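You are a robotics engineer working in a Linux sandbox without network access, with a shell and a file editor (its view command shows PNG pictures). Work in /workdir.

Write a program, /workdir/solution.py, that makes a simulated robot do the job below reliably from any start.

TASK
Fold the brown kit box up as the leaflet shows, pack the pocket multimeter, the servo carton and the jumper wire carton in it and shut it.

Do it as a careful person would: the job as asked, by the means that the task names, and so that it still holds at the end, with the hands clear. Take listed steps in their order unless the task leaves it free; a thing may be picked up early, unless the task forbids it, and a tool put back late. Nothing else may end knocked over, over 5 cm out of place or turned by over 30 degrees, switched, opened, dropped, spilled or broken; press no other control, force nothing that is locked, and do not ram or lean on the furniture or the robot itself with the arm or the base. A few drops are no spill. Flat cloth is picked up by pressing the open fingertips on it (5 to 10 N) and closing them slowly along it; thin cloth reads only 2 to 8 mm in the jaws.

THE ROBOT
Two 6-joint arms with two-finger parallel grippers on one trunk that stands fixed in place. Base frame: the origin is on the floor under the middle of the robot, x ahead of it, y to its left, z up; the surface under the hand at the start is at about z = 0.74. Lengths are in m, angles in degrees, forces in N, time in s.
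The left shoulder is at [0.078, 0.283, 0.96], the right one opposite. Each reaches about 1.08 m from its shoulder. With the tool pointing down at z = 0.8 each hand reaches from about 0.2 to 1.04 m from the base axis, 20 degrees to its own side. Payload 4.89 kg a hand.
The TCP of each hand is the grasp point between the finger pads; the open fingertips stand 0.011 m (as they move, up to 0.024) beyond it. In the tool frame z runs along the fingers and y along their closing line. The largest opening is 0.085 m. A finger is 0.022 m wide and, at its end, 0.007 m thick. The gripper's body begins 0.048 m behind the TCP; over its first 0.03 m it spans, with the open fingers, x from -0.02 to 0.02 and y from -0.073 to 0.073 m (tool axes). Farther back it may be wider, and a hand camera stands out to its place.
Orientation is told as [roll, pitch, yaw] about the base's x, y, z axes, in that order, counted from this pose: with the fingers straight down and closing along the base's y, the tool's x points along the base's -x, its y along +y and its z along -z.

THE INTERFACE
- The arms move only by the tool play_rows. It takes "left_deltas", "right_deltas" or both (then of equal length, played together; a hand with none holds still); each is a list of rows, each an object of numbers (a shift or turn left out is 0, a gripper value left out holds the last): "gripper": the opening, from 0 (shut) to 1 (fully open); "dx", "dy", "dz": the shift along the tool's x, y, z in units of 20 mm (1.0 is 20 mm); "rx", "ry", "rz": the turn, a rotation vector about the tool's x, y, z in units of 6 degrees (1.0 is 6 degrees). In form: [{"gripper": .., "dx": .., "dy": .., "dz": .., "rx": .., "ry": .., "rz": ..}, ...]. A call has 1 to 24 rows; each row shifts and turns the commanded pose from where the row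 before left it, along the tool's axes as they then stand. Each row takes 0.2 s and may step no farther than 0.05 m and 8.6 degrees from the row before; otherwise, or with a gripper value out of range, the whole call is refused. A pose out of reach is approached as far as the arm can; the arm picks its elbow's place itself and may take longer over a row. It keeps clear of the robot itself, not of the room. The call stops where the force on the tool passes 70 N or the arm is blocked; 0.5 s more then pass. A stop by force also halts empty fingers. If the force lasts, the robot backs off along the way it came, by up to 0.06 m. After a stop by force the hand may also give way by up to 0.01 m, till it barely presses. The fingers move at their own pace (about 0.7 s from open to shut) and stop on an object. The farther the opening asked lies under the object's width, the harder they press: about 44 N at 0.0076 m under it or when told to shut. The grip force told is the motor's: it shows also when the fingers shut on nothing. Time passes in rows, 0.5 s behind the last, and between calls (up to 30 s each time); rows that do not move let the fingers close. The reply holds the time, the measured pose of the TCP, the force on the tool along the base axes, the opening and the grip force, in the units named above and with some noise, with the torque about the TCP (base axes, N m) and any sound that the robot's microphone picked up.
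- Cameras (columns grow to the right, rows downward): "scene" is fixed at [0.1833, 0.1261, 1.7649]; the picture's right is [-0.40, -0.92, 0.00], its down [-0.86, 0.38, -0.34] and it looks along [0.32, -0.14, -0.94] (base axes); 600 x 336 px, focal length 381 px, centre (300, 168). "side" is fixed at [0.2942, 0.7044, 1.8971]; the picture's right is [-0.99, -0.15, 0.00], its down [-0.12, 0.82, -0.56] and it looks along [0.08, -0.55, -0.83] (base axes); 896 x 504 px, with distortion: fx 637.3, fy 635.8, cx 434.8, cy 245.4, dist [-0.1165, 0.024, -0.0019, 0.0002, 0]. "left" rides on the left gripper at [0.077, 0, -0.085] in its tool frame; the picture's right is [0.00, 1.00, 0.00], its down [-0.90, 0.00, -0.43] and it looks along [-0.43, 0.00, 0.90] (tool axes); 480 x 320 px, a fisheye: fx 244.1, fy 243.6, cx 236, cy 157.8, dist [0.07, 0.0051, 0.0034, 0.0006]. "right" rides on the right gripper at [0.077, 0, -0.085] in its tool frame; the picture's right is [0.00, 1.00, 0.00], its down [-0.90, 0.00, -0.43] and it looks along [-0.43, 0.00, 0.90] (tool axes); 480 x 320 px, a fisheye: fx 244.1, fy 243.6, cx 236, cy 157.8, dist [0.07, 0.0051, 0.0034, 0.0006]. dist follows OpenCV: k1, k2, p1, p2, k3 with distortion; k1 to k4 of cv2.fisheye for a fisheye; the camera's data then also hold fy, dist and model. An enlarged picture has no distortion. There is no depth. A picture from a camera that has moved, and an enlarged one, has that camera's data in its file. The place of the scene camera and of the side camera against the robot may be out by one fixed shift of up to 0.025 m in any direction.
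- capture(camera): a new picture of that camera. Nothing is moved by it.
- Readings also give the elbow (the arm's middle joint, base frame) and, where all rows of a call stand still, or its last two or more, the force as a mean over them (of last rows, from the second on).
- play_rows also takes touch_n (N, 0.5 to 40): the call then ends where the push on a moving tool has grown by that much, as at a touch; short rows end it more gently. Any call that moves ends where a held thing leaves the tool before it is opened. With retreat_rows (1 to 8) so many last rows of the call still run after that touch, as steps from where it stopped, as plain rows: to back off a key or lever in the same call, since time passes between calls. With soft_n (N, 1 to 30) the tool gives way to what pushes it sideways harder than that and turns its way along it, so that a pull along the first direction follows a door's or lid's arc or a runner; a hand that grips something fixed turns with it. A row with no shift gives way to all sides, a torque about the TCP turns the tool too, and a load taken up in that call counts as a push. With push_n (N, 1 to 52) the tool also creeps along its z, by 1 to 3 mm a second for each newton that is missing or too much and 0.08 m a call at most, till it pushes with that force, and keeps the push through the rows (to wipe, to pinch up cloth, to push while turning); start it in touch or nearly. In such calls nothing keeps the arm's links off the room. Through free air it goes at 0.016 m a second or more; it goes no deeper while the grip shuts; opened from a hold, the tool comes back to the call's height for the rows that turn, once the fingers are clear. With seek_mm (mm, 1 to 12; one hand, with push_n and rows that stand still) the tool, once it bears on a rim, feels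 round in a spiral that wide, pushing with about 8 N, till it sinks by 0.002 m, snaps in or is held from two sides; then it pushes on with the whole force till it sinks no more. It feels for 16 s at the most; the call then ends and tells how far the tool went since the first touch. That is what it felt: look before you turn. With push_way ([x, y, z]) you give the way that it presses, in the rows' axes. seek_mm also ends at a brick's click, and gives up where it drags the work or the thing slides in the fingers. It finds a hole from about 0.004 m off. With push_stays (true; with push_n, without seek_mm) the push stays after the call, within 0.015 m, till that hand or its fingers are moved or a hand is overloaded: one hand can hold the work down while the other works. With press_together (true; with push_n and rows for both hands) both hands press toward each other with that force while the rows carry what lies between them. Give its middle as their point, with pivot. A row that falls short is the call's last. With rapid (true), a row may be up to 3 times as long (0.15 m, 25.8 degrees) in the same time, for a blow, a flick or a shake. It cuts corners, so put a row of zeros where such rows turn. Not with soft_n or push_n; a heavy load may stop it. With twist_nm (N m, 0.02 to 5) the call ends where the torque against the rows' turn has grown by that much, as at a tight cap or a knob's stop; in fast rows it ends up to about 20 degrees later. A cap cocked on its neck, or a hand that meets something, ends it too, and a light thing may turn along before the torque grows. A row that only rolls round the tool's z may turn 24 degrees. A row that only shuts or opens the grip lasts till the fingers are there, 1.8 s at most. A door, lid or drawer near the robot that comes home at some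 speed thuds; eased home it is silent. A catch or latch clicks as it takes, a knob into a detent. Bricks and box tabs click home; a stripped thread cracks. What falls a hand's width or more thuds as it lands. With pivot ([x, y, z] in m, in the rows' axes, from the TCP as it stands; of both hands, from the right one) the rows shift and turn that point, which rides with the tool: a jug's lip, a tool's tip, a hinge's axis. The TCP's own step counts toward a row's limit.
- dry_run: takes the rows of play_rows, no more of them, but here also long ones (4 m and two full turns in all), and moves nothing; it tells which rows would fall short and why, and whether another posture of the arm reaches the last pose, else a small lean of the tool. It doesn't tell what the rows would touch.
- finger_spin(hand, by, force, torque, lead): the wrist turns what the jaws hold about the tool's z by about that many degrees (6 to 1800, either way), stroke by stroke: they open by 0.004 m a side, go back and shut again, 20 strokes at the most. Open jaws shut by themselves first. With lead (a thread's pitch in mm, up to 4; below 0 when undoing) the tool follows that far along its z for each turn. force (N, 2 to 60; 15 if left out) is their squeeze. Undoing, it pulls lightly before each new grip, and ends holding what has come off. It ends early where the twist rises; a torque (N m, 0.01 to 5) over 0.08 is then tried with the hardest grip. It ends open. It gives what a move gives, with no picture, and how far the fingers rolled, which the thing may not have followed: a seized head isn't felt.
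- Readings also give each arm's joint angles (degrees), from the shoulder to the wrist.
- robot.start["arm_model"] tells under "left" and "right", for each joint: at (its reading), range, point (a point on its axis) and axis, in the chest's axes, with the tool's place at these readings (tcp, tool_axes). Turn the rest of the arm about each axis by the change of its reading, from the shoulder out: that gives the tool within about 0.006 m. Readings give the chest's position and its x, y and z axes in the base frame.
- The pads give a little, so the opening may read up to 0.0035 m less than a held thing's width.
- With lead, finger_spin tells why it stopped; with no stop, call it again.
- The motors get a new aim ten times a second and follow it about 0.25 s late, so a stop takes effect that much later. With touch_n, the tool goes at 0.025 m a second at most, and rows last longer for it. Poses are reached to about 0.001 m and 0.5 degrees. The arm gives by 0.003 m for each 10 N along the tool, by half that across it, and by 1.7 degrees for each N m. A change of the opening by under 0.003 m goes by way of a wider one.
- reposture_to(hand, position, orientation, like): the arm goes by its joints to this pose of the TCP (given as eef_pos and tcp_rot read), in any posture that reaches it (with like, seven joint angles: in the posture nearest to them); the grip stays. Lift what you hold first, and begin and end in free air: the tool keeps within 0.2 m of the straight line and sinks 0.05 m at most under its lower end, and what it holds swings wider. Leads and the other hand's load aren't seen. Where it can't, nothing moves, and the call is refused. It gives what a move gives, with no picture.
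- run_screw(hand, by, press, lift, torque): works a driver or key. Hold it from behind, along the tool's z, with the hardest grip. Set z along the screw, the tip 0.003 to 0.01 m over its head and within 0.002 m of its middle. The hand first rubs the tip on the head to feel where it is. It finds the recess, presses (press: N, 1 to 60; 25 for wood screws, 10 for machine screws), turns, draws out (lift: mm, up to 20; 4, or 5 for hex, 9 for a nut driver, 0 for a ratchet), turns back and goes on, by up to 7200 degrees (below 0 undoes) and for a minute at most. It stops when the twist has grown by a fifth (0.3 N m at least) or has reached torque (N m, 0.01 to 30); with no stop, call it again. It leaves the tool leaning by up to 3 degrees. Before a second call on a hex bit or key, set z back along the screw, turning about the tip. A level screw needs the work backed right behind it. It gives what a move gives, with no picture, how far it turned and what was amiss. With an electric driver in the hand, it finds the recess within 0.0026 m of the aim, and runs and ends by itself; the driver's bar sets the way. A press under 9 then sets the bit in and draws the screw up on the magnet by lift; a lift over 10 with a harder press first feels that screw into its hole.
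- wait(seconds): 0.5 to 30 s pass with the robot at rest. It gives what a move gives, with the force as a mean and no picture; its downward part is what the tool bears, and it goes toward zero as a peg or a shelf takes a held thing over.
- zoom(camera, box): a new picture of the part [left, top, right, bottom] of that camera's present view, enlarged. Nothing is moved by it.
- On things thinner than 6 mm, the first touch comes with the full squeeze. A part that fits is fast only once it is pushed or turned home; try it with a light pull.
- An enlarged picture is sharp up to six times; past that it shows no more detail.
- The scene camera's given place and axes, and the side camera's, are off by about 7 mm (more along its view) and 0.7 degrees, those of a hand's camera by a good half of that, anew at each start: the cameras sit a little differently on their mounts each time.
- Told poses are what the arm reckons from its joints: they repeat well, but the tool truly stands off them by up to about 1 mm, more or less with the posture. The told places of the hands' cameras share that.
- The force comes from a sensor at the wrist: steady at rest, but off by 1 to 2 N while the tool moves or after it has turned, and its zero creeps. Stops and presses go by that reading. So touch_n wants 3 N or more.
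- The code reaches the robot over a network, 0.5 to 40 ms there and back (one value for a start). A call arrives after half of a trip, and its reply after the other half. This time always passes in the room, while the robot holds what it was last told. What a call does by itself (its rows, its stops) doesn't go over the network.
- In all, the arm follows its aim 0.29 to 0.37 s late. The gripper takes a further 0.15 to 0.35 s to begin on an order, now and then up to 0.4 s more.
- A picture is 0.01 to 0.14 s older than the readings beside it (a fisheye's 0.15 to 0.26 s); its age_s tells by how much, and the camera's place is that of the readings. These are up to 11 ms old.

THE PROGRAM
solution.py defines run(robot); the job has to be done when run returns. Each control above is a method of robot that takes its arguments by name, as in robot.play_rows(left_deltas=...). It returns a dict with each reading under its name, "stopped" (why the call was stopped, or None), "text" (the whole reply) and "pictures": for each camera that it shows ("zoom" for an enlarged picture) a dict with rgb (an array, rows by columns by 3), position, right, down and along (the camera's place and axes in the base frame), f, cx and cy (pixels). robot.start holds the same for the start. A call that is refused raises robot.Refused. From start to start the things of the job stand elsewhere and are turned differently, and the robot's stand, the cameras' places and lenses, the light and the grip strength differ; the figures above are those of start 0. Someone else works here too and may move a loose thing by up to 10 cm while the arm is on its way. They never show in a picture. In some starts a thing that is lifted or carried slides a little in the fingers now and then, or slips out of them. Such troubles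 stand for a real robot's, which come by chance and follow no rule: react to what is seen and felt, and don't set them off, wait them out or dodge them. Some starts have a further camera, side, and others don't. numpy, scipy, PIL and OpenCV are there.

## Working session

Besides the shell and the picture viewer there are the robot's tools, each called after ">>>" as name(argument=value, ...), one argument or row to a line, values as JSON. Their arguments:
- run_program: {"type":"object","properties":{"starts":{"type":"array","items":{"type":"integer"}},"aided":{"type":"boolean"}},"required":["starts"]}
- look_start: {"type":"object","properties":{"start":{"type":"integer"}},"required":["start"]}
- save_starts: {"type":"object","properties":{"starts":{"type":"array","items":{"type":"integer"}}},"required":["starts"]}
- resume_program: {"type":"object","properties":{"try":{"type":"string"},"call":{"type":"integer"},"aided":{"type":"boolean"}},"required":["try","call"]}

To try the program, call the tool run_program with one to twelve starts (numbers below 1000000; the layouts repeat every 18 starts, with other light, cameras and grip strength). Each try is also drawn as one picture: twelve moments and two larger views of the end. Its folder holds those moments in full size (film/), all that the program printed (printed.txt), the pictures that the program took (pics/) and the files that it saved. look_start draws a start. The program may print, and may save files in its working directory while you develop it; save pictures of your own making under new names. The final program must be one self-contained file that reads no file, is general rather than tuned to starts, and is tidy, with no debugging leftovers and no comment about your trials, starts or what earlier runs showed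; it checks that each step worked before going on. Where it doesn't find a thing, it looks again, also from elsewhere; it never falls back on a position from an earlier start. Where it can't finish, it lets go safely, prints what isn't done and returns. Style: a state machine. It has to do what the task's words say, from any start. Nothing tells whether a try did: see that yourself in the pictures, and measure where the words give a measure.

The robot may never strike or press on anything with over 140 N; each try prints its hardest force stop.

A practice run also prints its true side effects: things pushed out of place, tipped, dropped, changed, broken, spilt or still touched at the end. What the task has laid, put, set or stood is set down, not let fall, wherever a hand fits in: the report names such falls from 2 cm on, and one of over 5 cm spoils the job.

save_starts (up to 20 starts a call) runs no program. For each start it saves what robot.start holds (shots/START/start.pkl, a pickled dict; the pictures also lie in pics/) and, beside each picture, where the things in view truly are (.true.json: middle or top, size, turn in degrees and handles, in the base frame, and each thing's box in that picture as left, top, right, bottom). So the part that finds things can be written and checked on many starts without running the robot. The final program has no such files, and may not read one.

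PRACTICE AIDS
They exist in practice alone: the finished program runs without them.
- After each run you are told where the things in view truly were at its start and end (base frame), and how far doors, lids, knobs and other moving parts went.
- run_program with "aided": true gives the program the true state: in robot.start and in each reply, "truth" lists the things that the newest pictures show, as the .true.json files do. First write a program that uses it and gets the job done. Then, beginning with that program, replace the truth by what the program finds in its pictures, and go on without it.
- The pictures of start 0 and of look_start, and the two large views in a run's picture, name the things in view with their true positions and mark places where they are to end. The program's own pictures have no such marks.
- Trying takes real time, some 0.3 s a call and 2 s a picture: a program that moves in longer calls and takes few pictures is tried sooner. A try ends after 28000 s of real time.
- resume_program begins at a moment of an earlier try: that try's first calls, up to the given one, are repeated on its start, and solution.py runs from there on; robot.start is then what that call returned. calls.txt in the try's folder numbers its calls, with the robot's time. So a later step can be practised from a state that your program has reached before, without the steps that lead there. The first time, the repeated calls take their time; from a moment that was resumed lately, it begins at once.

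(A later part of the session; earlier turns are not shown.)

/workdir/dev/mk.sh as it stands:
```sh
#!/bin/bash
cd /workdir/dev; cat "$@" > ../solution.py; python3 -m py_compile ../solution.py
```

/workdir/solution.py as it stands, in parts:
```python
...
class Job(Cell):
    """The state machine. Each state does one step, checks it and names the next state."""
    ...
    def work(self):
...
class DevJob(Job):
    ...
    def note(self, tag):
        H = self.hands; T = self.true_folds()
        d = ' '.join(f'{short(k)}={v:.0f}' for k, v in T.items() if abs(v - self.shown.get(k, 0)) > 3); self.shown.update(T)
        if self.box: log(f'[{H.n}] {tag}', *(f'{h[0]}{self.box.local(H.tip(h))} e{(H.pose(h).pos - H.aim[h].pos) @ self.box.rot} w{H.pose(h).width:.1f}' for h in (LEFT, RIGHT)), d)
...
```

```bash
cd /workdir/dev; cat s4.py
```

```text
# ---------------------------------------------------------------------------- the job

FINGER = 11.0
TRAVEL, CARRY = 110.0, 75.0
SIDE_YAW = {NEAR: -180, FAR: 0}
FOUND, SURE = 0.55, 0.62

# How an item is held (its sizes across and along the jaws, the turn of its own axes to the
# jaws') and its slot in the box (u, v and the direction of the jaws' x).
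Grip = namedtuple("Grip", "across along turn slot")
GRIP = {METER: Grip(54, 90, 90, (-45, -24, -90)),
        JUMPER: Grip(38, 86, 0, (42, -30, 0)),
        SERVO: Grip(66, 44, 90, (36, 33, -90))}
FOLDING = ("square", "sides", "ears", "front", "roll", "lock", "slide", "back", "wings", "flap", "lift")
PACKING = ("pack", "nudge", "pick", "stow", "retrieve")
STEPS = ("survey", *FOLDING, *PACKING, "shut")
CREASES = {"sides": [("side", NEAR), ("side", FAR)],
           "ears": [("ear", side, end) for side in (NEAR, FAR) for end in (1, -1)],
           "front": ["front", "top"], "roll": ["front"], "lock": ["front"],
           "back": ["back", "flap"], "wings": [("wing", NEAR), ("wing", FAR)], "flap": ["flap"],
           "lift": ["back"], "shut": ["back", "lid", "flap"]}
RETRIES = 7
NOMINAL = {"front": 90.0, "top": 90.0, "inner": 90.0}


def other(hand):
    return LEFT if hand == RIGHT else RIGHT


class Cell:
    """What the robot knows of the box and the items, and the skills that the steps share."""

    def __init__(self, robot):
        self.hands = Hands(robot)
        self.mounts = {LEFT: np.zeros(6), RIGHT: np.zeros(6)}
        self.colours = {}
        self.box, self.folds, self.items = None, {}, {}
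        self.pressing, self.held = {}, None
        self.waiting, self.packed, self.upset, self.nudges = list(ITEMS), {}, set(), []
        self.troubled, self.setbacks = None, Counter()

    # -- seeing

    def pictures(self, *hands):
        """Takes pictures once the arms have come to rest."""
        self.hands.wait(0.5)
        views = []
        for hand in hands:
            self.hands.settle(hand)
            picture = self.hands.call("capture", camera=hand)["pictures"][hand]
            view = View(picture, hand, self.hands.body(hand)[0] + sum(self.hands.body(other(hand)), []))
            view.set_mount(self.mounts[hand])
            if hand in self.colours:
                view.table, view.card = self.colours[hand]
            views.append(view)
        return views

    def read_box(self, view, scan):
        """Fits the box to a picture; the creases in scan may stand anywhere in their ranges."""
        def attempt(box):
            folds = dict(self.folds)
            for name, angles in 2 * list(scan.items()):
                folds[name] = search_fold(view, box, folds, name, angles)
            return fit_box([view], box, folds, [name for name in folds if name not in self.fixed()])

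        sighting = attempt(self.box)
        if sighting.match < 0.8:
            found = search_box(view, self.box, self.folds, np.arange(-48, 49, 3.0))
            found = search_box(view, found, self.folds, np.arange(-6, 7, 2.0))
            second = attempt(found)
            if second.match > sighting.match + 0.05:
                return second
        return sighting

    def fixed(self):
        return NOMINAL if self.folds.get("inner") == 90 else ()

    def look(self, hand, v, scan=None, u=0.0, height=220.0, turned=0.0):
        """Looks at the box from above, from a second place too if need be."""
        yaw = turned + (-90 if hand == LEFT else 90)
        for rise in (0, 70):
            self.hands.move(hand, [self.hands.raised(hand, TRAVEL + 20),
                                   self.box.tip((u, v - rise * yaw / 180, height + rise), yaw)])
            self.pressing.pop(hand, None)
            view, = self.pictures(hand)
            sighting = self.read_box(view, scan or {})
            if sighting.match > FOUND:
                self.box, self.folds = sighting.box, sighting.folds
                return view
        raise Setback("the box is not to be seen as expected")

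    # -- shared skills

    def clear(self, *hands, height=TRAVEL + 20):
        self.hands.both(**{hand: [self.hands.raised(hand, height)] for hand in hands})
        for hand in hands:
            self.pressing.pop(hand, None)

    def hold(self, hand, u, v, lean=None, over=TRAVEL):
        """Presses a panel on the table with the shut fingers, leaning away from the other hand."""
        if self.pressing.get(hand) == (u, v):
            return
        yaw = -90 if hand == LEFT else 90
        lean = lean or (0, -35 * np.sign(yaw))

        def at(z):
            return self.box.tip((u, v, z), yaw, lean, (0, FINGER * np.sign(lean[1])))

        self.hands.move(hand, [self.hands.raised(hand, over), at(over), at(12)])
        self.hands.move(hand, [at(-10)], step=5)
        if self.box.local(self.hands.pose(hand).pos - at(CARD).pos + self.box.origin)[2] > 6:
            raise Setback("the holding finger stands on something")
        self.pressing[hand] = (u, v)
        self.folds.pop("base", None)
        if v < BACK_V and "back" in self.folds:
            self.folds["base"] = self.folds["back"]

    def pry(self, hand, reach, depth):
        """Bends a flat panel up by the friction of a fingertip that pushes on its edge.

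        reach(x, z) is the waypoint for the finger's face at x out from the crease and z up.
        """
        self.hands.move(hand, [self.hands.raised(hand, TRAVEL), reach(-20, 90), reach(depth + 6, 22),
                               reach(depth + 6, 6), reach(depth + 6, 6)])
        self.hands.settle(hand)
        self.hands.move(hand, [reach(depth + 6, 0.3), reach(depth - 6, 0.3)], step=3)
        self.hands.move(hand, [reach((depth - 6) * cosd(angle), (depth - 6) * sind(angle) + 0.3)
                               for angle in range(5, 46, 5)])

    def flip(self, hand, name, along, depth, yaw, top, dwell, leans):
        """Folds a side panel up, and so far beyond upright that it springs back to upright."""
        panel = PANELS[name]
        out = panel.out[:2]
        hinge = panel.hinge[:2] * np.abs(out) + along * np.abs(out[::-1])

        def reach(x, z, share=0.0):
            lean = vec(*leans[0]) * (1 - share) + vec(*leans[1]) * share
            return self.box.tip((*(hinge + out * x), z + 7 * abs(sind(leans[0][1])) * (1 - share)),
                                yaw, lean, -FINGER * out)

        def arc(angle):
            share = np.interp(angle, (50, 90), (0, 1))
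            if angle <= 90:
                radius = depth - np.interp(angle, (30, 60), (4, 1.5))
                return reach(radius * cosd(angle) + 1.5 * sind(angle), radius * sind(angle) - 6.5, share)
            radius = depth - 9
            return reach(radius * cosd(angle) + 1.5 * sind(angle),
                         1.5 + radius * sind(angle) - 1.5 * cosd(angle), share)

        self.pry(hand, reach, depth)
        self.hands.move(hand, [reach(depth - 3, 0.67 * depth), reach(depth + 7, 0.5 * depth),
                               reach(depth + 7, 7)], step=12)
        angles = (20, 20, 27, 34, 41, 48, 55, 62, 70, 80, 90, *np.linspace(100, top, 2 + (top - 100) // 9))
        self.hands.move(hand, [arc(angle) for angle in angles], step=7)
        if dwell:
            self.hands.wait(dwell)
        self.hands.move(hand, [arc(angle) for angle in np.linspace(top, 95, 4)]
                        + [reach(18, depth - 3, 1), reach(16, depth + 10, 1), reach(-20, 90, 1)], step=15)

    def swing(self, hand, path, angles, pull):
        """Leads the pinched lid round the back crease, keeping it just taut; returns the new pull."""
        for start, end in zip(angles, angles[1:]):
            self.hands.move(hand, [path(angle, pull) for angle in np.linspace(start, end, 5)[1:]], step=22)
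            outward = self.box.rot @ vec(0, -cosd(end), sind(end))
            give = (self.hands.pose(hand).pos - self.hands.aim[hand].pos) @ outward
            pull += np.clip(give + 1.5, -5, 2)
        return pull

    def expect(self, name, least):
        if self.folds.get(name, 0) < least:
            raise Setback(f"{name} stands at {self.folds.get(name, 0):.0f} degrees only")


class Job(Cell):
    """The state machine. Each state does one step, checks it and names the next state."""

    def survey(self):
        """Finds the blank, the items and the free room, and calibrates the hand cameras."""
        hands, ahead = self.hands, Frame(400, 0, 0)
        self.clear(LEFT, RIGHT, height=370)
        for shift in (-60, -200, 120):
            hands.both([ahead.tip((0, shift + 190, 350), 0, (8, 0), width=OPEN)],
                       [ahead.tip((0, shift - 190, 350), 0, (8, 0), width=OPEN)])
            views = self.pictures(LEFT, RIGHT)
            colours = {view.hand: learn_colours(view) for view in views}
            if None in colours.values():
                continue
            for view in views:
                view.table, view.card = colours[view.hand]
            guess = search_box(views[1], Frame(420, shift - 100, 0), {}, np.arange(-180, 180, 4.0))
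            sighting = fit_box(views, guess, {}, mounts=dict(self.mounts))
            if sighting.match > 0.6:
                break
        else:
            raise Setback("the blank was not found")
        self.colours, middle = colours, Frame(sighting.box.x, sighting.box.y, 0)
        hands.both([middle.tip((0, 140, 300), -90, width=OPEN)], [middle.tip((0, -240, 300), 90, width=OPEN)])
        views += self.pictures(LEFT, RIGHT)
        hands.both([middle.tip((130, 240, 300), 0, (20, 0), width=OPEN)],
                   [middle.tip((130, -120, 280), 0, (20, 0), width=OPEN)])
        views += self.pictures(LEFT, RIGHT)
        sighting = fit_box(views, sighting.box, {}, mounts=self.mounts)
        if sighting.match < 0.7:
            raise Setback("the pictures of the blank disagree")
        self.box = sighting.box
        for item in ITEMS:
            self.items[item] = self.find_loose(item, views[-2::-2])
        depth = free_depth(views, self.box) or self.box.x + 200
        nearest = min(self.footprint(item)[:, 1].min() for item in ITEMS)
        self.workplace = Frame(min(depth - 200, 475), min(nearest - 215, -130), 0)
        return "square"

    def spot(self, view, item, middle, half, floor):
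        """Looks for an item that lies flat. After a mishap it may lie face down."""
        faces = (item, face_down(item)) if item in self.upset else (item,)
        return max((find_item(view, face, middle, half, floor) for face in faces), key=lambda find: find.match)

    def search(self, view, item):
        return max(self.spot(view, item, (self.box.x + 30, self.box.y + 200), 330, 0),
                   self.spot(view, item, self.box.origin, 85, CARD), key=lambda find: find.match)

    def find_loose(self, item, views):
        """Finds an item beside or in the box in the given pictures, else in new ones from other places."""
        for view in views:
            find = self.search(view, item)
            if find.match > SURE:
                return find.pose
        for u, v, yaw in ((20, 250, 0), (150, 250, 0), (40, 330, -90), (40, 200, -90), (-40, 230, -150)):
            place = Frame(self.box.x, self.box.y, 0).tip((u, v, 280), yaw, width=OPEN)
            self.hands.move(LEFT, [self.hands.raised(LEFT, 200), place])
            find = self.search(*self.pictures(LEFT), item)
            if find.match > SURE:
                return find.pose
        raise Setback(f"the {item.name} was not found")

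    def footprint(self, item):
        steps = np.linspace(-0.5, 0.5, 17)
        return self.items[item].world([(x * item.size[0], y * item.size[1], 0) for x in steps for y in steps])

    def square(self):
        """Draws the blank with two fingertips to where both hands can work on it."""
        def fingers(pose, z):
            return (pose.tip((0, 30 if "front" in self.folds else 165, z), -90, (0, 10), (0, FINGER)),
                    pose.tip((45, -190, z), 90, (0, -10), (0, -FINGER)))

        for _ in range(7):
            box, goal = self.box, self.workplace
            shift, spin = goal.origin - box.origin, wrap(goal.yaw - box.yaw)
            if abs(shift[0]) < 10 and abs(shift[1]) < 14 and abs(spin) < 3.5:
                return "sides"
            shift *= min(1.15, 90 / np.linalg.norm(shift))
            spin = np.clip(1.4 * spin, -24, 24)
            poses = [Frame(*(box.origin + share * shift)[:2], box.yaw + share * spin)
                     for share in np.linspace(0, 1, 25)]
            self.hands.both(*zip(fingers(box, 200), fingers(box, 15)))
            self.hands.both(*zip(fingers(box, -1)), step=4)
            self.hands.both(*zip(*(fingers(pose, -1) for pose in poses[1:])))
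            self.hands.both(*zip(fingers(poses[-1], 10), fingers(poses[-1], 200)))
            self.box = Frame(*(box.origin + 0.85 * shift)[:2], box.yaw + 0.6 * spin)
            self.look(LEFT, 100, height=260)
        raise Setback("the blank could not be drawn into place")

    def steady(self, hand, u, v, look_v, lean=None):
        """Holds the box down with one hand and makes sure with the other that it lies as thought."""
        if self.pressing.get(hand) != (u, v):
            before = self.box
            self.hold(hand, u, v, lean)
            self.look(other(hand), look_v)
            if np.linalg.norm(self.box.world((u, v, 0)) - before.world((u, v, 0))) > 12:
                raise Setback("the box has been moved")

    def sides(self):
        """Leaflet step 2."""
        for side in (NEAR, FAR):
            name = "side", side
            if self.folds.get(name, 0) < 78:
                self.steady(RIGHT, 0, -10, 90)
                self.flip(LEFT, name, 20, WALL, SIDE_YAW[side], 160, 10, ((3 if side == NEAR else 0, 0), (0, 12)))
                self.folds.update({name: 91, ("ear", side, 1): -28, ("ear", side, -1): -28})
                self.look(LEFT, 90, {name: np.arange(0, 111, 5), ("ear", side, 1): np.arange(-50, 21, 5)})
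                self.expect(name, 78)
        return "ears"

    def ears(self):
        """Leaflet step 3. The outer finger pushes low down, so that the side does not tip in."""
        for side, end in ((FAR, -1), (NEAR, -1), (NEAR, 1), (FAR, 1)):
            name = "ear", side, end
            if self.folds.get(name, 0) > 60:
                continue
            look_v = 90 if end > 0 else -10
            if end > 0:
                self.steady(RIGHT, 0, -50, look_v)
            elif side == FAR:
                self.steady(RIGHT, 0, -200, look_v)
            else:
                self.steady(RIGHT, 50, -190, look_v, (20, -10))

            def arc(angle, z=12, gap=0):
                along = vec(-side * sind(angle), end * cosd(angle))
                behind = vec(side * cosd(angle), end * sind(angle))
                spot = (vec(side * SIDE_U, end * EAR_V) + 38 * along
                        + behind * (CARD / 2 + gap + np.abs(behind) @ (7, FINGER)))
                return self.box.tip((*spot, z), -90, (0, 4), (side * 42, 0), 70)

            self.hands.move(LEFT, [self.hands.raised(LEFT, TRAVEL), arc(90, 85), arc(20, 58),
                                   arc(-42, 55, 8), arc(-42, 12, 8)])
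            self.hands.move(LEFT, [arc(angle) for angle in np.linspace(-42, 170, 16)], step=12)
            self.hands.move(LEFT, [arc(angle) for angle in np.linspace(170, 70, 6)]
                            + [arc(60, 12, 5), arc(60, 80, 5)], step=20)
            self.folds[name] = 87
            self.look(LEFT, look_v, {name: np.arange(-40, 101, 7)})
            self.expect(name, 60)
        return "front"

    def front(self):
        """Leaflet step 4, and the first bend of the two creases that step 5 rolls over."""
        hands = self.hands
        if self.folds.get("front", 0) > 35 and self.folds.get("top", 0) > 30:
            return "roll"
        self.steady(RIGHT, 0, -50, 150)

        def reach(v, z, lean=0):
            return self.box.tip((0, v, z), -90, (0, lean), (0, -FINGER))

        def raising(angle):
            lean, under = np.interp(angle, (5, 25), (5, 35)), np.interp(angle, (5, 25), (6, 10))
            radius = np.interp(angle, (5, 25, 60), (95, 96, 97))
            return reach(FRONT_V + radius * cosd(angle) + 1.5 * sind(angle) - under * sind(lean),
                         radius * sind(angle) - under * cosd(lean), lean)

        def bending(angle):
            v, z = FRONT_V - 6.6 * sind(angle / 2), 49.7 + 6.6 * cosd(angle / 2)
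            return reach(v - 36 * sind(angle) + 1.5 * cosd(angle), z + 36 * cosd(angle) + 1.5 * sind(angle),
                         np.interp(angle, (30, 100), (35, 5)))

        if folded(self.folds)["inner"][:, 2].max() < 14:
            self.pry(LEFT, lambda x, z: reach(132 + x, z), 49)
            hands.move(LEFT, [reach(175, 30), reach(188, 25), reach(188, 2.5, 5)], step=12)
        else:
            hands.move(LEFT, [hands.raised(LEFT, TRAVEL), reach(188, TRAVEL), reach(188, 2.5, 5)])
        hands.move(LEFT, [raising(angle) for angle in (*np.linspace(5, 25, 7), *np.linspace(30, 90, 12))], step=10)
        hands.move(LEFT, [bending(angle) for angle in np.linspace(0, 105, 15)], step=10)
        hands.wait(6)
        hands.move(LEFT, [bending(angle) for angle in (90, 70, 50, 30)] + [reach(110, 110, 35)], step=15)
        self.folds.update(front=50, top=53, inner=9)
        self.look(LEFT, 190, {"front": np.arange(0, 81, 5), "top": np.arange(0, 81, 5)})
        self.expect("front", 35)
        self.expect("top", 30)
        return "roll"

    def roll(self):
        """Leaflet step 5: the jaws close round the front wall and roll the inner wall down."""
        hands = self.hands
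        self.steady(RIGHT, 0, -50, 190)
        hands.clicks = 0

        def outer(v, z, lean, width):
            return self.box.tip((0, v, z), -180, (0, lean), (0, width / 2), width)

        def rolling(angle):
            v, z = 77.5 - 27 * sind(angle) + 1.5 * cosd(angle), 51 + 27 * cosd(angle) + 1.5 * sind(angle)
            rise = max(z - 32, 0)
            return outer(79, z - rise, np.degrees(np.arctan2(rise, 79 - v)), np.hypot(rise, 79 - v))

        hands.move(LEFT, [outer(165, 140, 30, 43), outer(165, 90, 48, 43), outer(155, 32, 48, 43)])
        hands.move(LEFT, [outer(130, 32, 48, 43), outer(105, 32, 48, 43), outer(90, 32, 48, 43)], step=8)
        self.folds.update(top=57, inner=40)
        hands.move(LEFT, [rolling(angle) for angle in range(70, 141, 10)], step=3, swing=3, slips=9)
        hands.move(LEFT, [outer(80, z, 0, 26) for z in (31, 31, 20, 9)], step=4)
        for v, lean, width in ((82.5, 4, 18), (84.5, 6, 10), (87, 4, 0)):
            hands.move(LEFT, [outer(v, 9, lean, width)] * 4)
        hands.wait(1)
        if hands.pose(LEFT).width > 14:
            raise Setback("the inner wall did not roll down")
        return "lock"

    def lock(self):
        """Brings the tabs over their slots and presses them home; each clicks as it takes."""
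        hands, u = self.hands, (0, 0, 45, -45)[self.setbacks["lock"] % 4]
        self.steady(RIGHT, 0, -50, 150)

        def astride(z, lean=0, width=0.0):
            return self.box.tip((u, 78, z), -180, (0, lean), width=width)

        if hands.tip(LEFT)[2] > TABLE + 30:
            hands.move(LEFT, [hands.raised(LEFT, TRAVEL), astride(80, 0, 40), astride(58, 0, 40)])
            hands.move(LEFT, [astride(8, 0, 40)], touch_n=20)
        for lean in (0, -3, -6):
            hands.move(LEFT, [astride(8, lean)] * 7)
        hands.move(LEFT, [astride(8, -6, 34)] * 5 + [astride(8, 0, 34), astride(80, 0, 34)])
        hands.move(LEFT, [self.box.tip((u, 79, z), -90) for z in (80, 58)])
        hands.move(LEFT, [self.box.tip((u, 79, z), -90) for z in (50, 47, 44, 41, 38, 38, 38)], step=4)
        if hands.clicks < 2:
            raise Setback("the tabs did not click into their slots")
        self.folds.update(NOMINAL)
        self.look(LEFT, 130)
        return "slide"

    def slide(self):
        """Draws the box towards the items, so that the left hand can reach round the lid."""
        hands = self.hands
        self.clear(RIGHT)
        hands.move(RIGHT, [self.box.tip((0, -270, 200), 90)])
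        room = np.concatenate([self.grasp_room(item) for item in ITEMS])
        room = room[np.abs(room[:, 0] - self.workplace.x) < 115]
        goal = Frame(self.workplace.x + 8, room[:, 1].min(initial=60) - 90, 0)
        if abs(goal.y - self.box.y) > 15 or abs(goal.x - self.box.x) > 12 or abs(self.box.yaw) > 4:
            hands.move(LEFT, [self.box.tip((0, 78, z), -180, width=30) for z in (100, 20)])
            hands.grip(LEFT, 0)
            if not 4 < hands.pose(LEFT).width < 14:
                raise Setback("the front wall is not between the fingers")
            hands.move(LEFT, [goal.tip((0, 78, 21), -180)], step=20)
            self.box = goal
            hands.grip(LEFT, 30, 4)
            self.look(LEFT, 130)
        return "back"

    def grasp_room(self, item):
        """Points round an item and round the fingers that will take it."""
        across, along = GRIP[item].across / 2, GRIP[item].along / 2
        steps = np.linspace(-1, 1, 7)
        return self.grasp_frame(item).world(
            [(x * half_x, y * half_y, 0) for half_x, half_y in ((along, across), (16, across + 40))
             for x in steps for y in steps])

    def grasp_frame(self, item):
        """The item's frame, turned so that the jaws close along its y."""
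        pose = self.items[item]
        return Frame(pose.x, pose.y, pose.yaw + GRIP[item].turn)

    def back(self):
        """Leaflet step 6: the back wall is creased upright, led by the lid's flap.

        It is then laid down again, for the wings and the flap are folded against the table.
        """
        hands = self.hands
        self.steady(LEFT, 0, -190, -270)

        def reach(x, z):
            return self.box.tip((0, FLAP_V - x, z), 90, edge=(0, FINGER))

        def fork(v, z, width=30):
            return self.box.tip((0, v, z), 0, (0, -45), (0, -width / 2), width)

        def path(angle, pull):
            lean, radius = np.interp(angle, (0, 90), (-45, 20)), BACK_V - FLAP_V + pull
            return self.box.tip((0, BACK_V - radius * cosd(angle) + 17 * sind(lean),
                                 1.5 + radius * sind(angle) + 17 * cosd(lean)), 0, (0, lean))

        if self.folds.get("flap", 0) < 12:
            self.pry(RIGHT, reach, 40)
            hands.move(RIGHT, [reach(37, 27), reach(50, 27), reach(50, 60)])
            self.folds["flap"] = 16
        hands.move(RIGHT, [fork(-345, 70)])
        self.hold(LEFT, 0, -5)
        hands.move(RIGHT, [fork(-335, 7)])
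        hands.move(RIGHT, [fork(-312, 6.5), fork(-296, 11)], step=6)
        hands.move(RIGHT, [fork(-296, 11, 15)] * 3 + [path(0, 0)] * 5)
        if hands.pose(RIGHT).width < 0.8:
            raise Setback("the flap is not between the fingers")
        pull = self.swing(RIGHT, path, (0, 6, 18, 34, 52, 72, 92), 0.0)
        self.note("back up")
        self.swing(RIGHT, path, (92, 70, 48, 28, 12, 0), pull)
        hands.wait(6)
        hands.move(RIGHT, [fork(-296, 11)] * 4 + [fork(-325, 12), fork(-345, 30), fork(-345, 90)], step=12)
        self.folds["flap"] = 25
        self.look(RIGHT, -270, {"back": np.arange(0, 41, 4), "flap": np.arange(0, 81, 5)})
        return "wings"

    def wings(self):
        """Leaflet step 7, the two wings."""
        name = "wing", NEAR
        if self.folds.get(name, 0) < 82:
            self.clear(LEFT)
            self.hands.move(LEFT, [self.box.tip((0, -30, 150), -90)])
            self.steady(RIGHT, 60, -205, -60, (30, 0))
            self.flip(LEFT, name, -190, 40, -180, 162, 8, ((2, 11), (0, 12)))
            self.folds[name] = 94
            self.look(LEFT, -60, {name: np.arange(0, 116, 5)})
            self.expect(name, 82)
        name = "wing", FAR
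        if self.folds.get(name, 0) < 82:
            self.clear(RIGHT)
            self.hands.move(RIGHT, [self.box.tip((60, -290, 150), 90)])
            self.steady(LEFT, -20, -165, -270)
            self.flip(RIGHT, name, -245, 40, 0, 162, 8, ((0, 0), (0, -12)))
            self.folds[name] = 94
            self.look(RIGHT, -270, {name: np.arange(0, 116, 5)})
            self.expect(name, 82)
        return "flap"

    def flap(self):
        """Leaflet step 7, the flap."""
        if self.folds.get("flap", 0) < 42:
            self.steady(LEFT, -20, -165, -270)
            self.flip(RIGHT, "flap", 0, 40, 90, 115, 0, ((0, 0), (0, 0)))
            self.folds["flap"] = 56
            self.look(RIGHT, -270, {"flap": np.arange(0, 91, 5)})
            self.expect("flap", 42)
        return "lift"

    def lift(self):
        """Stands the back wall and the lid up again by the flap."""
        hands = self.hands
        self.clear(RIGHT)
        self.steady(LEFT, 0, -5, -270)

        def path(angle, pull, width=0.0, up=0.0):
            lean, radius = np.interp(angle, (15, 90), (0, 35)), BACK_V - FLAP_V + pull
            return self.box.tip((0, BACK_V - radius * cosd(angle) + 12 * sind(lean),
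                                 1.5 + up + radius * sind(angle) + 12 * cosd(lean)), 0, (0, lean), width=width)

        hands.move(RIGHT, [path(0, 8, 60, 80), path(0, 8, 60)])
        hands.move(RIGHT, [path(0, 0)] * 8)
        if hands.pose(RIGHT).width < 0.8:
            raise Setback("the flap is not between the fingers")
        pull = self.swing(RIGHT, path, (0, 6, 18, 34, 52, 72, 90), 0.0)
        hands.wait(5)
        self.note("lid up")
        pull = self.swing(RIGHT, path, (90, 70, 52), pull)
        hands.move(RIGHT, [path(52, pull, 60)] * 4 + [path(52, pull, 60, 70)])
        self.folds["back"] = 40
        self.look(RIGHT, -290, {"back": np.arange(0, 71, 4)}, height=300)
        self.expect("back", 22)
        self.look(LEFT, 20, height=170)
        return "pack"
```

```bash
cd /workdir/dev; cat s5.py; cat dv.py
```

```text
    def pick_frame(self, item):
        """The one of the item's two grasp frames that suits the left wrist."""
        grasp = self.grasp_frame(item)
        return Frame(grasp.x, grasp.y, wrap(grasp.yaw + 60, 180) - 60)

    def gripping(self, place, z, shift=0.0):
        """The waypoint over a place for the hand that holds an item."""
        across = GRIP[self.held].across
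        return place.tip((shift, 0, z), 0, width=across - 4)._replace(width=across - 7)

    def holding(self):
        return self.held and abs(self.hands.pose(LEFT).width - GRIP[self.held].across + 1) <= 4

    def carry(self, ways, **options):
        self.hands.move(LEFT, ways, slips=0, **options)
        if not self.holding():
            raise Setback(f"the {self.held.name} is not between the fingers")

    def set_down(self, place, floor, shift=0.0):
        """Lowers the held item till it touches, lets it go and lifts the hand."""
        hands = self.hands
        hands.attempt([self.gripping(place, floor + 1, shift)], slips=0, touch_n=8)
        if hands.tip(LEFT)[2] > TABLE + floor + 18:
            raise Setback(f"the {self.held.name} met something on its way down")
        hands.grip(LEFT, GRIP[self.held].across + 9, 5)
        self.held = None
        hands.move(LEFT, [hands.raised(LEFT, 90)], step=20)

    def floor(self, item):
        """The height of what an item lies on: the box's base or the table."""
        u, v, _ = self.box.local(self.items[item].origin)
        return CARD if abs(u) < SIDE_U and abs(v) < FRONT_V else 0.0

    def over(self, item, z, width=None):
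        """The waypoint for the open jaws over an item."""
        return self.pick_frame(item).tip((0, 0, z), 0, width=width or GRIP[item].across + 14)

    def taken(self):
        """Points of the box's base that the packed items cover."""
        return np.concatenate([np.empty((0, 3)), *self.packed.values()])

    def make_room(self, item, view):
        """The shortest way to draw an item so that the jaws fit round it, or None to leave it.

        The fingers need bare floor and their links must clear the box's walls. After a mishap,
        all that is seen on the table is taken to be as tall as the hand's knuckles.
        """
        frame, grip, inside = self.pick_frame(item), GRIP[item], self.floor(item) > 0
        walls = self.box.world(WALLS)[:, :2]
        others = self.box.world(self.taken())[:, :2] if inside else find_clutter(view, item, self.items[item])
        clutter, body = np.concatenate([walls, others]), (grip.along / 2, grip.across / 2)
        zones = [(clutter, (FINGER + 3, body[1] + 24)), (walls, (22, body[1] + (31 if inside else 43)))]
        if item in self.upset and not inside:
            zones.append((others, (24, 80)))

        def count(points, half, shift):
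            return (np.abs((points - frame.origin[:2] - shift) @ frame.rot[:2, :2]) < half).all(1).sum()

        def crowding(shift):
            return 10 * sum(count(*zone, shift) for zone in zones)

        least, best = crowding(0) - 35, None
        for angle in range(0, 360, 15):
            way = vec(cosd(angle), sind(angle))
            for length in range(5, 101, 5):
                if length > least or count(clutter, body, length * way) > count(clutter, body, 0) + 2:
                    break
                cost = length + max(crowding(length * way), crowding((length - 5) * way))
                if cost < least:
                    least, best = cost, length * way
        return best

    def pack(self):
        """Looks at the next item from above and decides whether it can be gripped where it lies."""
        if not self.waiting:
            return "shut"
        item = self.waiting[0]
        for _ in range(3):
            self.hands.move(LEFT, [self.hands.raised(LEFT, 160), self.over(item, 190, OPEN)])
            self.pressing.pop(LEFT, None)
            views, expected = self.pictures(LEFT), self.items[item]
            self.items[item] = self.find_loose(item, views)
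            if np.linalg.norm(self.items[item].origin - expected.origin) < 25:
                break
        else:
            raise Setback(f"the {item.name} does not lie still")
        if self.floor(item) and self.setbacks["pack"] > 4 and self.inspect(item):
            return "pack"
        shift = self.make_room(item, views[0])
        self.note(f"room {shift}")
        if shift is None or len(self.nudges) >= 3:
            return "pick"
        self.nudges.append(shift)
        return "nudge"

    def drag(self, place, shift):
        """Draws what lies at a place by its top, with the shut fingers; returns the top's height."""
        def finger(share, z):
            return Frame(*place.origin[:2] + share * shift, wrap(place.yaw + 60, 180) - 60).tip((0, 0, z), 0)

        hands = self.hands
        hands.move(LEFT, [hands.raised(LEFT, 160), finger(0, 160), finger(0, 95)])
        if not hands.attempt([finger(0, 11)], touch_n=6):
            raise Setback("the fingers came down on nothing")
        top = hands.tip(LEFT)[2] - TABLE
        hands.move(LEFT, [finger(0, top - 3), finger(1, top - 3), finger(1, top + 6)], step=5)
        return top

    def nudge(self):
        """Draws the item to where the jaws have room. Each try turns the hand the other way."""
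        item, shift = self.waiting[0], self.nudges[-1]
        pose = self.items[item]
        self.drag(Frame(pose.x, pose.y, self.grasp_frame(item).yaw + 90 * len(self.nudges)), shift)
        self.items[item] = Frame(*pose.origin[:2] + shift, pose.yaw)
        return "retrieve" if self.floor(item) else "pack"

    def sweep(self, u, v):
        """Passes the fingers just over the front wall, to push off what leans on it."""
        def finger(out, z):
            return self.box.tip((u, 78 + np.sign(v - 78) * out, z), -180)

        self.hands.move(LEFT, [self.hands.raised(LEFT, 160), finger(-60, 160), finger(-60, 80)])
        self.hands.attempt([finger(-60, 56), finger(abs(v - 78) + 25, 56)], touch_n=12)

    def topple(self, u, v):
        """Draws an item that stands on edge to where a finger fits behind it, and tips it over."""
        away = 1 if 78 < v < 150 or v < 0 else -1

        def finger(out, z):
            return self.box.tip((u, v + away * out, z), -180)

        top = self.drag(Frame(*self.box.world((u, v, 0))[:2], self.box.yaw), 35 * away * self.box.rot[:2, 1])
        if top > 32:
            self.hands.move(LEFT, [finger(5, top + 6)])
            self.hands.attempt([finger(5, top - 14), finger(22, top - 14), finger(60, top)], touch_n=12)

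    def retrieve(self):
        """Looks for the item from over the front wall, and lays it flat if it has fallen badly.

        Each setback makes the look of an item that seems to lie flat count for less.
        """
        item = self.waiting[0]
        for remedy in (self.sweep, self.topple, None):
            view = self.look(LEFT, 78, u=50, turned=90)
            find = self.search(view, item)
            if find.match > SURE:
                self.items[item] = find.pose
            paint = find_paint(view, item, self.box.world((0, 70, 0)), 120)
            if find.match > 0.7 + 0.025 * self.setbacks["pack"] or paint is None or remedy is None:
                return "pack"
            u, v, _ = self.box.local(paint)
            self.note(f"{remedy.__name__} {u:.0f} {v:.0f}")
            remedy(u, v)

    def pick(self):
        """Takes a close look at the item, grips it and lifts it."""
        hands, item = self.hands, self.waiting[0]
        floor = self.floor(item)
        hands.move(LEFT, [self.over(item, 160), self.over(item, 70)])
        find = self.spot(*self.pictures(LEFT), item, self.items[item].origin, 40, floor)
        if find.match < FOUND or np.linalg.norm(find.pose.origin - self.items[item].origin) > 10:
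            raise Setback(f"the {item.name} is no longer under the hand")
        self.items[item] = find.pose
        hands.move(LEFT, [self.over(item, 70), self.over(item, 32)])
        if hands.attempt([self.over(item, floor + 3)], touch_n=8):
            raise Setback(f"a finger met something beside the {item.name}")
        self.held = item
        self.carry([self.gripping(self.pick_frame(item), floor + 3)] * 7)
        self.carry([self.gripping(self.pick_frame(item), CARRY)], step=25)
        return "stow"

    def free_slot(self, item):
        """The place nearest to an item's own slot that leaves room for it and for the fingers."""
        grip, taken = GRIP[item], self.taken()[:, :2]
        places = [(u, v, yaw) for u in range(-48, 49, 3) for v in range(-33, 37, 3) for yaw in (0, -90)]
        for u, v, yaw in sorted(places, key=lambda place: np.linalg.norm(vec(*place) - grip.slot)):
            thing, jaws = vec(grip.along, grip.across) / 2, vec(16, grip.across / 2 + 20)
            if yaw:
                thing, jaws = thing[::-1], jaws[::-1]
            gaps = np.abs(taken - (u, v))
            if (abs(u) + thing[0] <= 86 and -70 <= v - thing[1] and v + thing[1] <= 56
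                    and abs(u) + jaws[0] <= 93 and abs(v + 2) + jaws[1] <= 69
                    and not (gaps < thing + 6).all(1).any() and not (gaps < jaws).all(1).any()):
                return Frame(*self.box.world((u, v, 0))[:2], self.box.yaw + yaw)
        raise Setback(f"there is no room for the {item.name}")

    def in_place(self, pose):
        return np.linalg.norm(pose.origin - self.box.origin) < 9 and abs(wrap(pose.yaw - self.box.yaw)) < 3

    def box_moved(self):
        """Looks from behind the lid. Small differences are put down to that view's slant."""
        known = self.box
        self.look(RIGHT, -290, height=300)
        if self.in_place(known):
            self.box = known
        return self.box is not known

    def stow(self):
        """Carries the item over its slot, sets it down there and sees that it lies inside."""
        item, slot = self.held, self.free_slot(self.held)
        self.carry([self.gripping(slot, CARRY)], step=35)
        view, = self.pictures(LEFT)
        sighting = self.read_box(view, {})
        if not (sighting.match > 0.7 and self.in_place(sighting.box)) and self.box_moved():
            return "stow"
        hanging = Frame(slot.x, slot.y, slot.yaw + self.items[item].yaw - self.pick_frame(item).yaw)
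        find = find_held(view, item, hanging, slot.rot[:2, 0], CARRY - 3)
        shift = -slot.local(find.pose.origin)[0] if find.match > FOUND else 0.0
        self.carry([self.gripping(slot, CARRY, shift)])
        self.set_down(slot, CARD, shift)
        if not self.inspect(item):
            raise Setback(f"the {item.name} does not lie in the box as it should")
        return "pack"

    def inspect(self, item):
        """Ticks off the items that are seen in the box, clear of where the wings and the flap go."""
        view = self.look(LEFT, 5, height=170)
        for thing in (*self.packed, item):
            find = self.spot(view, thing, self.box.origin, 85, CARD)
            if find.match > FOUND:
                self.items[thing] = find.pose
                self.packed[thing] = points = self.box.local(self.footprint(thing))
                if np.abs(points[:, 0]).max() > 92 or points[:, 1].min() < -79 or points[:, 1].max() > 64:
                    del self.packed[thing]
        self.waiting = [thing for thing in dict.fromkeys((*self.waiting, *ITEMS)) if thing not in self.packed]
        if item in self.packed:
            self.setbacks["pack"], self.nudges = 0, []
        return item in self.packed

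    def shut(self):
        """Leaflet step 8. The right hand brings the lid over, the left tucks the flap in."""
        hands = self.hands
        self.box_moved()
        back, bent = self.folds["back"], max(self.folds.get("lid", 0), 0)

        def finger(v, z, lean=35):
            return self.box.tip((0, v, z), -90, (0, lean), (0, -FINGER))

        def jaw(v, z, lean, width=60):
            return self.box.tip((0, v, z), 0, (0, -lean), (0, width / 2), width)

        def on_lid(wall, lid, along, lean, gap=1.5, width=60):
            slope = wall + max(lid, bent)
            return jaw(BACK_V - 48.2 * cosd(wall) - along * cosd(slope) - gap * sind(slope),
                       1.5 + 48.2 * sind(wall) + along * sind(slope) - gap * cosd(slope), lean, width)

        def astride(lid):
            return on_lid(90, lid, 50, np.degrees(np.arccos((50 * sind(lid) - 1.5 * cosd(lid) + 1.5) / 60)))

        def on_flap(lid, flap, along=28):
            rise, slope = 90 - lid, 90 - lid - flap
            return finger(BACK_V + 152.8 * cosd(rise) + along * cosd(slope) - 1.5 * sind(slope),
                          49.7 + 152.8 * sind(rise) + along * sind(slope) + 1.5 * cosd(slope), 20)

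        start = max(back - 23, 12)
        hands.both([hands.raised(LEFT, TRAVEL), finger(100, TRAVEL), finger(95, 30), finger(84, 30)],
                   [jaw(-300, 230, 30, 0), jaw(-300, 130, 55, 0), on_lid(start, 0, 170, 55, 6, 0)])
        hands.move(RIGHT, [on_lid(wall, 0, 137, 55, 6, 0) for wall in np.linspace(start, 90, 9)], step=20)
        hands.move(RIGHT, [on_lid(90, 0, 135, 55, 6)] * 3 + [on_lid(90, 10, 100, 60, 5), on_lid(90, 20, 55, 65, 3)], step=15)
        self.folds.update(back=50, lid=45, flap=60)
        hands.move(RIGHT, [astride(lid) for lid in (35, 50, 62, 70)], step=5, swing=5)
        self.note("lid 70")
        hands.move(LEFT, [finger(110, 45), finger(110, 90), on_flap(68, 45, 30)], step=20)
        hands.move(LEFT, [on_flap(68, flap) for flap in (60, 75, 90, 105, 118)], step=6)
        self.note("flap in")
        hands.both([on_flap(*spot) for spot in ((71, 118), (74, 116), (76, 112, 26), (78, 108, 22), (78, 108, 22))],
                   [astride(lid) for lid in (74, 78, 81, 84, 87)])
        self.note("tucked")
        hands.move(LEFT, [finger(95, 70, 20), finger(90, 125, 20), finger(55, 120, 15), finger(55, 95, 15)], step=20)
        hands.attempt([finger(55, 50, 15)], touch_n=15)
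        if self.box.local(hands.tip(LEFT))[2] > 68:
            raise Setback("the lid does not go down")
        hands.move(LEFT, [finger(55, 50, 15)], step=8)
        hands.wait(8)
        self.note("pressed")
        hands.move(RIGHT, [jaw(-70, 90, 33), jaw(-150, 170, 20), jaw(-260, 220, 0)])
        hands.move(LEFT, [finger(55, 60, 15), finger(100, 150, 15)])
        self.folds.update(back=90, lid=90, flap=90)
        hands.wait(3)
        self.look(LEFT, 70, {"lid": np.arange(30, 93, 4), "flap": (0, 20, 40, 90)}, u=-80)
        self.expect("lid", 84)
        self.expect("flap", 60)
        return "done"

    def let_go(self):
        """Opens the jaws that pinch card or nothing, and lifts both hands clear."""
        hands = self.hands
        hands.attempt(*([hands.aim[hand]] * 3 for hand in (LEFT, RIGHT)))
        if not self.holding():
            self.held = None
        for hand in (LEFT, RIGHT):
            width = hands.pose(hand).width
            if width > hands.aim[hand].width + 1 and not (hand == LEFT and self.held):
                hands.attempt(**{hand: [hands.pose(hand)._replace(width=min(width + 20, OPEN))] * 4})
        hands.attempt([hands.raised(LEFT, 160)], [hands.raised(RIGHT, 160)], step=25)
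        self.pressing.clear()
        self.folds.pop("base", None)

    def recover(self):
        """Backs off, sees how things now stand and names the state to go on with."""
        state = self.troubled
        self.let_go()
        if state == "survey":
            return state
        if state == "pack":
            if self.held:
                return "stow"
            self.upset.add(self.waiting[0])
            self.nudges = []
            if self.setbacks[state] == 4:
                self.waiting.append(self.waiting.pop(0))
            return "retrieve"
        scan = {name: np.arange(-40 if name[0] == "ear" else 0, 106, 5) for name in CREASES.get(state, ())}
        if STEPS.index(state) <= STEPS.index("slide"):
            self.hands.move(RIGHT, [self.box.tip((0, -290, 260), 90)])
            self.look(LEFT, 100, scan, height=260)
        else:
            self.hands.move(LEFT, [self.box.tip((0, 100, 200), -90)])
            self.look(RIGHT, -290, scan, height=300)
        if state in ("square", "sides", "ears", "front"):
            return "square"
        if state in ("roll", "lock"):
            return "lock" if self.folds["front"] > 80 else "front"
        return state

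    def work(self):
        state = "survey"
        while state != "done":
            try:
                state = getattr(self, state)()
            except (Setback, self.hands.robot.Refused) as trouble:
                print(f"{state}: {trouble}")
                if state != "recover":
                    self.troubled = "pack" if state in PACKING else state
                self.setbacks[self.troubled] += 1
                if self.setbacks[self.troubled] > RETRIES:
                    return self.give_up()
                state = "recover"
        print("The box is folded, packed and shut.")

    def give_up(self):
        self.let_go()
        if self.held:
            place = self.pick_frame(self.held)
            self.carry([self.gripping(place, 160), self.gripping(place, 40)])
            self.set_down(place, 0)
        print("Not done:", ", ".join(STEPS[STEPS.index(self.troubled):]))

import pickle, glob, sys, types, time
def log(*a):
    with open('log.txt', 'a') as f: print(*a, file=f)
np.set_printoptions(precision=1, suppress=True, linewidth=200)
_m = sys.modules['devmod'] = types.ModuleType('devmod')
for _c in (Way, Frame, Item): _c.__module__ = 'devmod'; setattr(_m, _c.__name__, _c)
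class OldItem(tuple):
    def __new__(cls, name, *a): return [i for i in ITEMS if i.name == name][0]
class Unp(pickle.Unpickler):
    def find_class(self, m, n): return OldItem if n == 'Item' else super().find_class(m, n)
TN = {'front wall': 'front', 'wall top': 'top', 'inner wall': 'inner', 'back wall': 'back', 'lid': 'lid', 'lid flap': 'flap'}
for _s, _n in ((NEAR, 'right'), (FAR, 'left')):
    TN[_n + ' side'] = ('side', _s); TN[_n + ' lid wing'] = ('wing', _s); TN[_n + ' front ear'] = ('ear', _s, 1); TN[_n + ' back ear'] = ('ear', _s, -1)
def short(k): return k if isinstance(k, str) else k[0] + ('N' if k[1] < 0 else 'F') + ('' if len(k) < 3 else 'f' if k[2] > 0 else 'b')
class DevHands(Hands):
    n = 0; pics = 0
    def __init__(self, robot):
        self.truth, self.fresh = {}, {}
        if 'left_eef_pos' in robot.start: super().__init__(robot)
        self.robot = robot
    def call(self, name, **kw):
        self.n += 1; r = super().call(name, **kw)
        self.reading = {k: v for k, v in self.reading.items() if k not in ('pictures', 'truth')}
        self.fresh = {t['name']: t for t in r.get('truth', []) or []}; self.truth.update(self.fresh)
        extra = [l for l in r['text'].split('\n') if l and not l.startswith(('left_', 'right_', 'left joints', 'right joints', 'chest', 'time_s', 'stops so far'))]
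        if extra and name != 'capture': log('   NOTE', self.n, [e[:170] for e in extra])
        if name == 'play_rows':
            for h in (LEFT, RIGHT):
                if np.linalg.norm(self.force(h)) > 58: log('   FORCE', self.n, h, self.force(h))
        if name == 'play_rows' and any(a <= self.n <= b for a, b in LOUD):
            B = JOB.box
            log('   ', self.n, *(f'{h[0]}{B.local(self.tip(h))} e{(self.pose(h).pos - WANT.get(h, self.aim[h]).pos) @ B.rot} F{(self.force(h) @ B.rot).round()} w{self.pose(h).width:.1f}' for h in (LEFT, RIGHT) if h + '_deltas' in kw), ' '.join(f'{short(k)}={v:.0f}' for k, v in JOB.true_folds().items() if k in WATCH))
        return r
    def _rows(self, hand, steps):
        rows, last = super()._rows(hand, steps); WANT[hand] = last
        return rows, last
WANT = {}; WATCH = ('front', 'top', 'inner', 'back', 'lid', 'flap') if UNTIL in ('done', 'pack') else ('front', 'top', 'inner', ('side', NEAR), ('ear', NEAR, 1))
def chopped(self, hand, ways, **options):
    if CHOP and any(a <= self.n + 1 <= b for a, b in LOUD):
        for k in range(0, len(ways), CHOP): Hands0.move(self, hand, ways[k:k + CHOP], **options)
    else: Hands0.move(self, hand, ways, **options)
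def chopped_both(self, left=(), right=(), **options):
    if CHOP and len(left) == len(right) > CHOP and any(a <= self.n + 1 <= b for a, b in LOUD):
        for k in range(0, len(left), CHOP): Hands0.both(self, left[k:k + CHOP], right[k:k + CHOP], **options)
    else: Hands0.both(self, left, right, **options)
Hands0 = Hands; DevHands.move = chopped; DevHands.both = chopped_both
class DevJob(Job):
    def __init__(self, robot):
        global Hands
        old, Hands = Hands, DevHands
        super().__init__(robot); Hands = old; self.shown = {}
    def true_folds(self): return {TN[n[14:]]: t['now'] for n, t in self.hands.fresh.items() if n[14:] in TN}
    def note(self, tag):
        H = self.hands; T = self.true_folds()
        d = ' '.join(f'{short(k)}={v:.0f}' for k, v in T.items() if abs(v - self.shown.get(k, 0)) > 3); self.shown.update(T)
        if self.box: log(f'[{H.n}] {tag}', *(f'{h[0]}{self.box.local(H.tip(h))} e{(H.pose(h).pos - H.aim[h].pos) @ self.box.rot} w{H.pose(h).width:.1f}' for h in (LEFT, RIGHT)), d)
    def read_box(self, view, scan):
        s = super().read_box(view, scan); H = self.hands; T = self.true_folds(); b = H.fresh.get('brown kit box'); out = ''
        if b: out = 'err %s %.1f' % (s.box.local(1000 * vec(*b['centre']))[:2], wrap(b['yaw'] - 180 - s.box.yaw))
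        f = ' '.join(f'{short(k)}={s.folds.get(k, 0):.0f}' + (f'/{T[k]:.0f}' if k in T else '') for k in PANELS if k in scan or (k in T and abs(T[k] - s.folds.get(k, 0)) > 9))
        log(f'[{H.n}] {view.hand[0]} box {s.box.x:.0f},{s.box.y:.0f},{s.box.yaw:.1f} m{s.match:.2f}', out, f); self.shown.update(T)
        with open('looks.pkl', 'ab') as o: pickle.dump((H.n, view.__dict__ | {'rgb': None, 'clear': view.clear.astype(np.uint8)}, self.box, self.folds, scan, s.box, s.folds, H.fresh), o)
        return s
    def item_note(self, tag, item, find):
        t = self.hands.fresh.get(item.name); p = find.pose
        log(f'[{self.hands.n}] {tag} {item.name[:6]}{"" if len(item.face) > 1 else "_"} {self.box.local(p.origin)[:2]} {wrap(p.yaw - self.box.yaw):.0f} m{find.match:.2f}', 'err %s z%.0f %.1f' % (p.local(1000 * vec(*t['centre']))[:2], 1000 * t['centre'][2] - 740 - item.size[2] / 2, wrap(t['yaw'] - p.yaw, 180)) + (' TILT %s' % t['tilt'] if t['tilt'] else '') if t else '')
    def mark(self, name):
        H = self.hands
        with open('states.pkl', 'ab') as f:
            pickle.dump((H.n, name, {k: v for k, v in self.__dict__.items() if k not in ('hands', 'survey')}, {k: v for k, v in H.__dict__.items() if k != 'robot'}), f)
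        log(f'== {name} call={H.n} t={H.reading["time_s"]}')
    def load(self, run, call):
        with open(f'/workdir/runs/{run}/states.pkl', 'rb') as f:
            while True:
                n, k, a, b = Unp(f).load()
                if n == call and not (k == 'pack' and not a['waiting']): old = a.pop('packed') if not isinstance(a['packed'], dict) else None; self.__dict__.update(a); self.hands.__dict__.update({'checks': {LEFT: 0, RIGHT: 0}, 'halted': set()} | b); old is None or self.packed.update({i: self.box.local(self.footprint(i)) for i in ITEMS if i not in self.waiting}); return k
def spy(name):
    inner = globals()[name]
    def outer(view, item, *a, **k):
        find = inner(view, item, *a, **k)
        if JOB.state != 'survey' or find.match < 0.7: JOB.item_note(name, item, find)
        with open('items.pkl', 'ab') as o: pickle.dump((JOB.hands.n, name, view.__dict__ | {'rgb': None, 'clear': view.clear.astype(np.uint8)}, item.name, a, k, find.pose, find.match, JOB.hands.fresh.get(item.name)), o)
        return find
    globals()[name] = outer
spy('find_item'); spy('find_held')
class Stop(Exception): pass
_stow = Job.stow
def dropping(self):
    spec = DROPS.pop(0) if DROPS else None
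    if spec is None: return _stow(self)
    u, v, yaw, z = (*spec, CARRY)[:4]
    place = Frame(*self.box.world((u, v, 0))[:2], self.box.yaw + yaw)
    self.carry([self.gripping(place, CARRY), self.gripping(place, z)], step=35)
    item = self.held
    self.hands.grip(LEFT, GRIP[self.held].across + 12, 6); self.hands.wait(1)
    self.hands.move(LEFT, [self.hands.raised(LEFT, 160)]); self.pictures(LEFT)
    t = self.hands.truth[item.name]; self.setbacks['pack'] = 0; self.nudges = []
    log('DROP', item.name[:6], spec, '->', self.box.local(1000 * vec(*t['centre'])), 'yaw', t['yaw'], 'tilt', t['tilt'])
    raise Setback('dropped on purpose')
Job.stow = dropping
def traced(name):
    inner = getattr(Job, name)
    def outer(self):
        self.mark(name); self.state = name
        if name == UNTIL: raise Stop
        try: return inner(self)
        except Setback as e: self.note('SETBACK ' + str(e)[:90]); raise
    setattr(DevJob, name, outer)
for _n in STEPS + ('recover',): traced(_n)
def run(robot):
    global JOB
    j = JOB = DevJob(robot)
    if RESUME:
        first = j.load(*RESUME); j.hands.wait(0.5)
        for h in (LEFT, RIGHT):
            if j.hands.tip(h)[2] > 840: j.hands.settle(h)
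        def once():
            del j.survey
            return first
        j.survey = once
    try: j.work()
    except Stop: pass
```

```bash
cd /workdir/dev; cat > s6.py <<'EOF'


def run(robot):
    Job(robot).work()
EOF
cat > fin.sh <<'EOF'
#!/bin/bash
cd /workdir/dev
python3 - <<'PY'
import re
parts = [open(f's{i}.py').read().strip('\n') for i in range(1, 7)]
text = parts[0] + '\n\n\n' + parts[1] + '\n\n\n' + parts[2] + '\n\n\n' + parts[3] + '\n\n' + parts[4] + '\n\n\n' + parts[5] + '\n'
text = ''.join(l for l in text.splitlines(True) if 'self.note(' not in l)
text = re.sub(r'\n{4,}', '\n\n\n', text)
open('../solution.py', 'w').write(text)
PY
python3 -m py_compile ../solution.py && wc -l ../solution.py
EOF
chmod +x fin.sh; ./fin.sh; grep -n "note" ../solution.py; awk 'length>110' ../solution.py | wc -l; ls ../runs | tail -5
```

```text
1538 ../solution.py
11
053_start27
054_start30
055_start30
056_start30
057_start30
```

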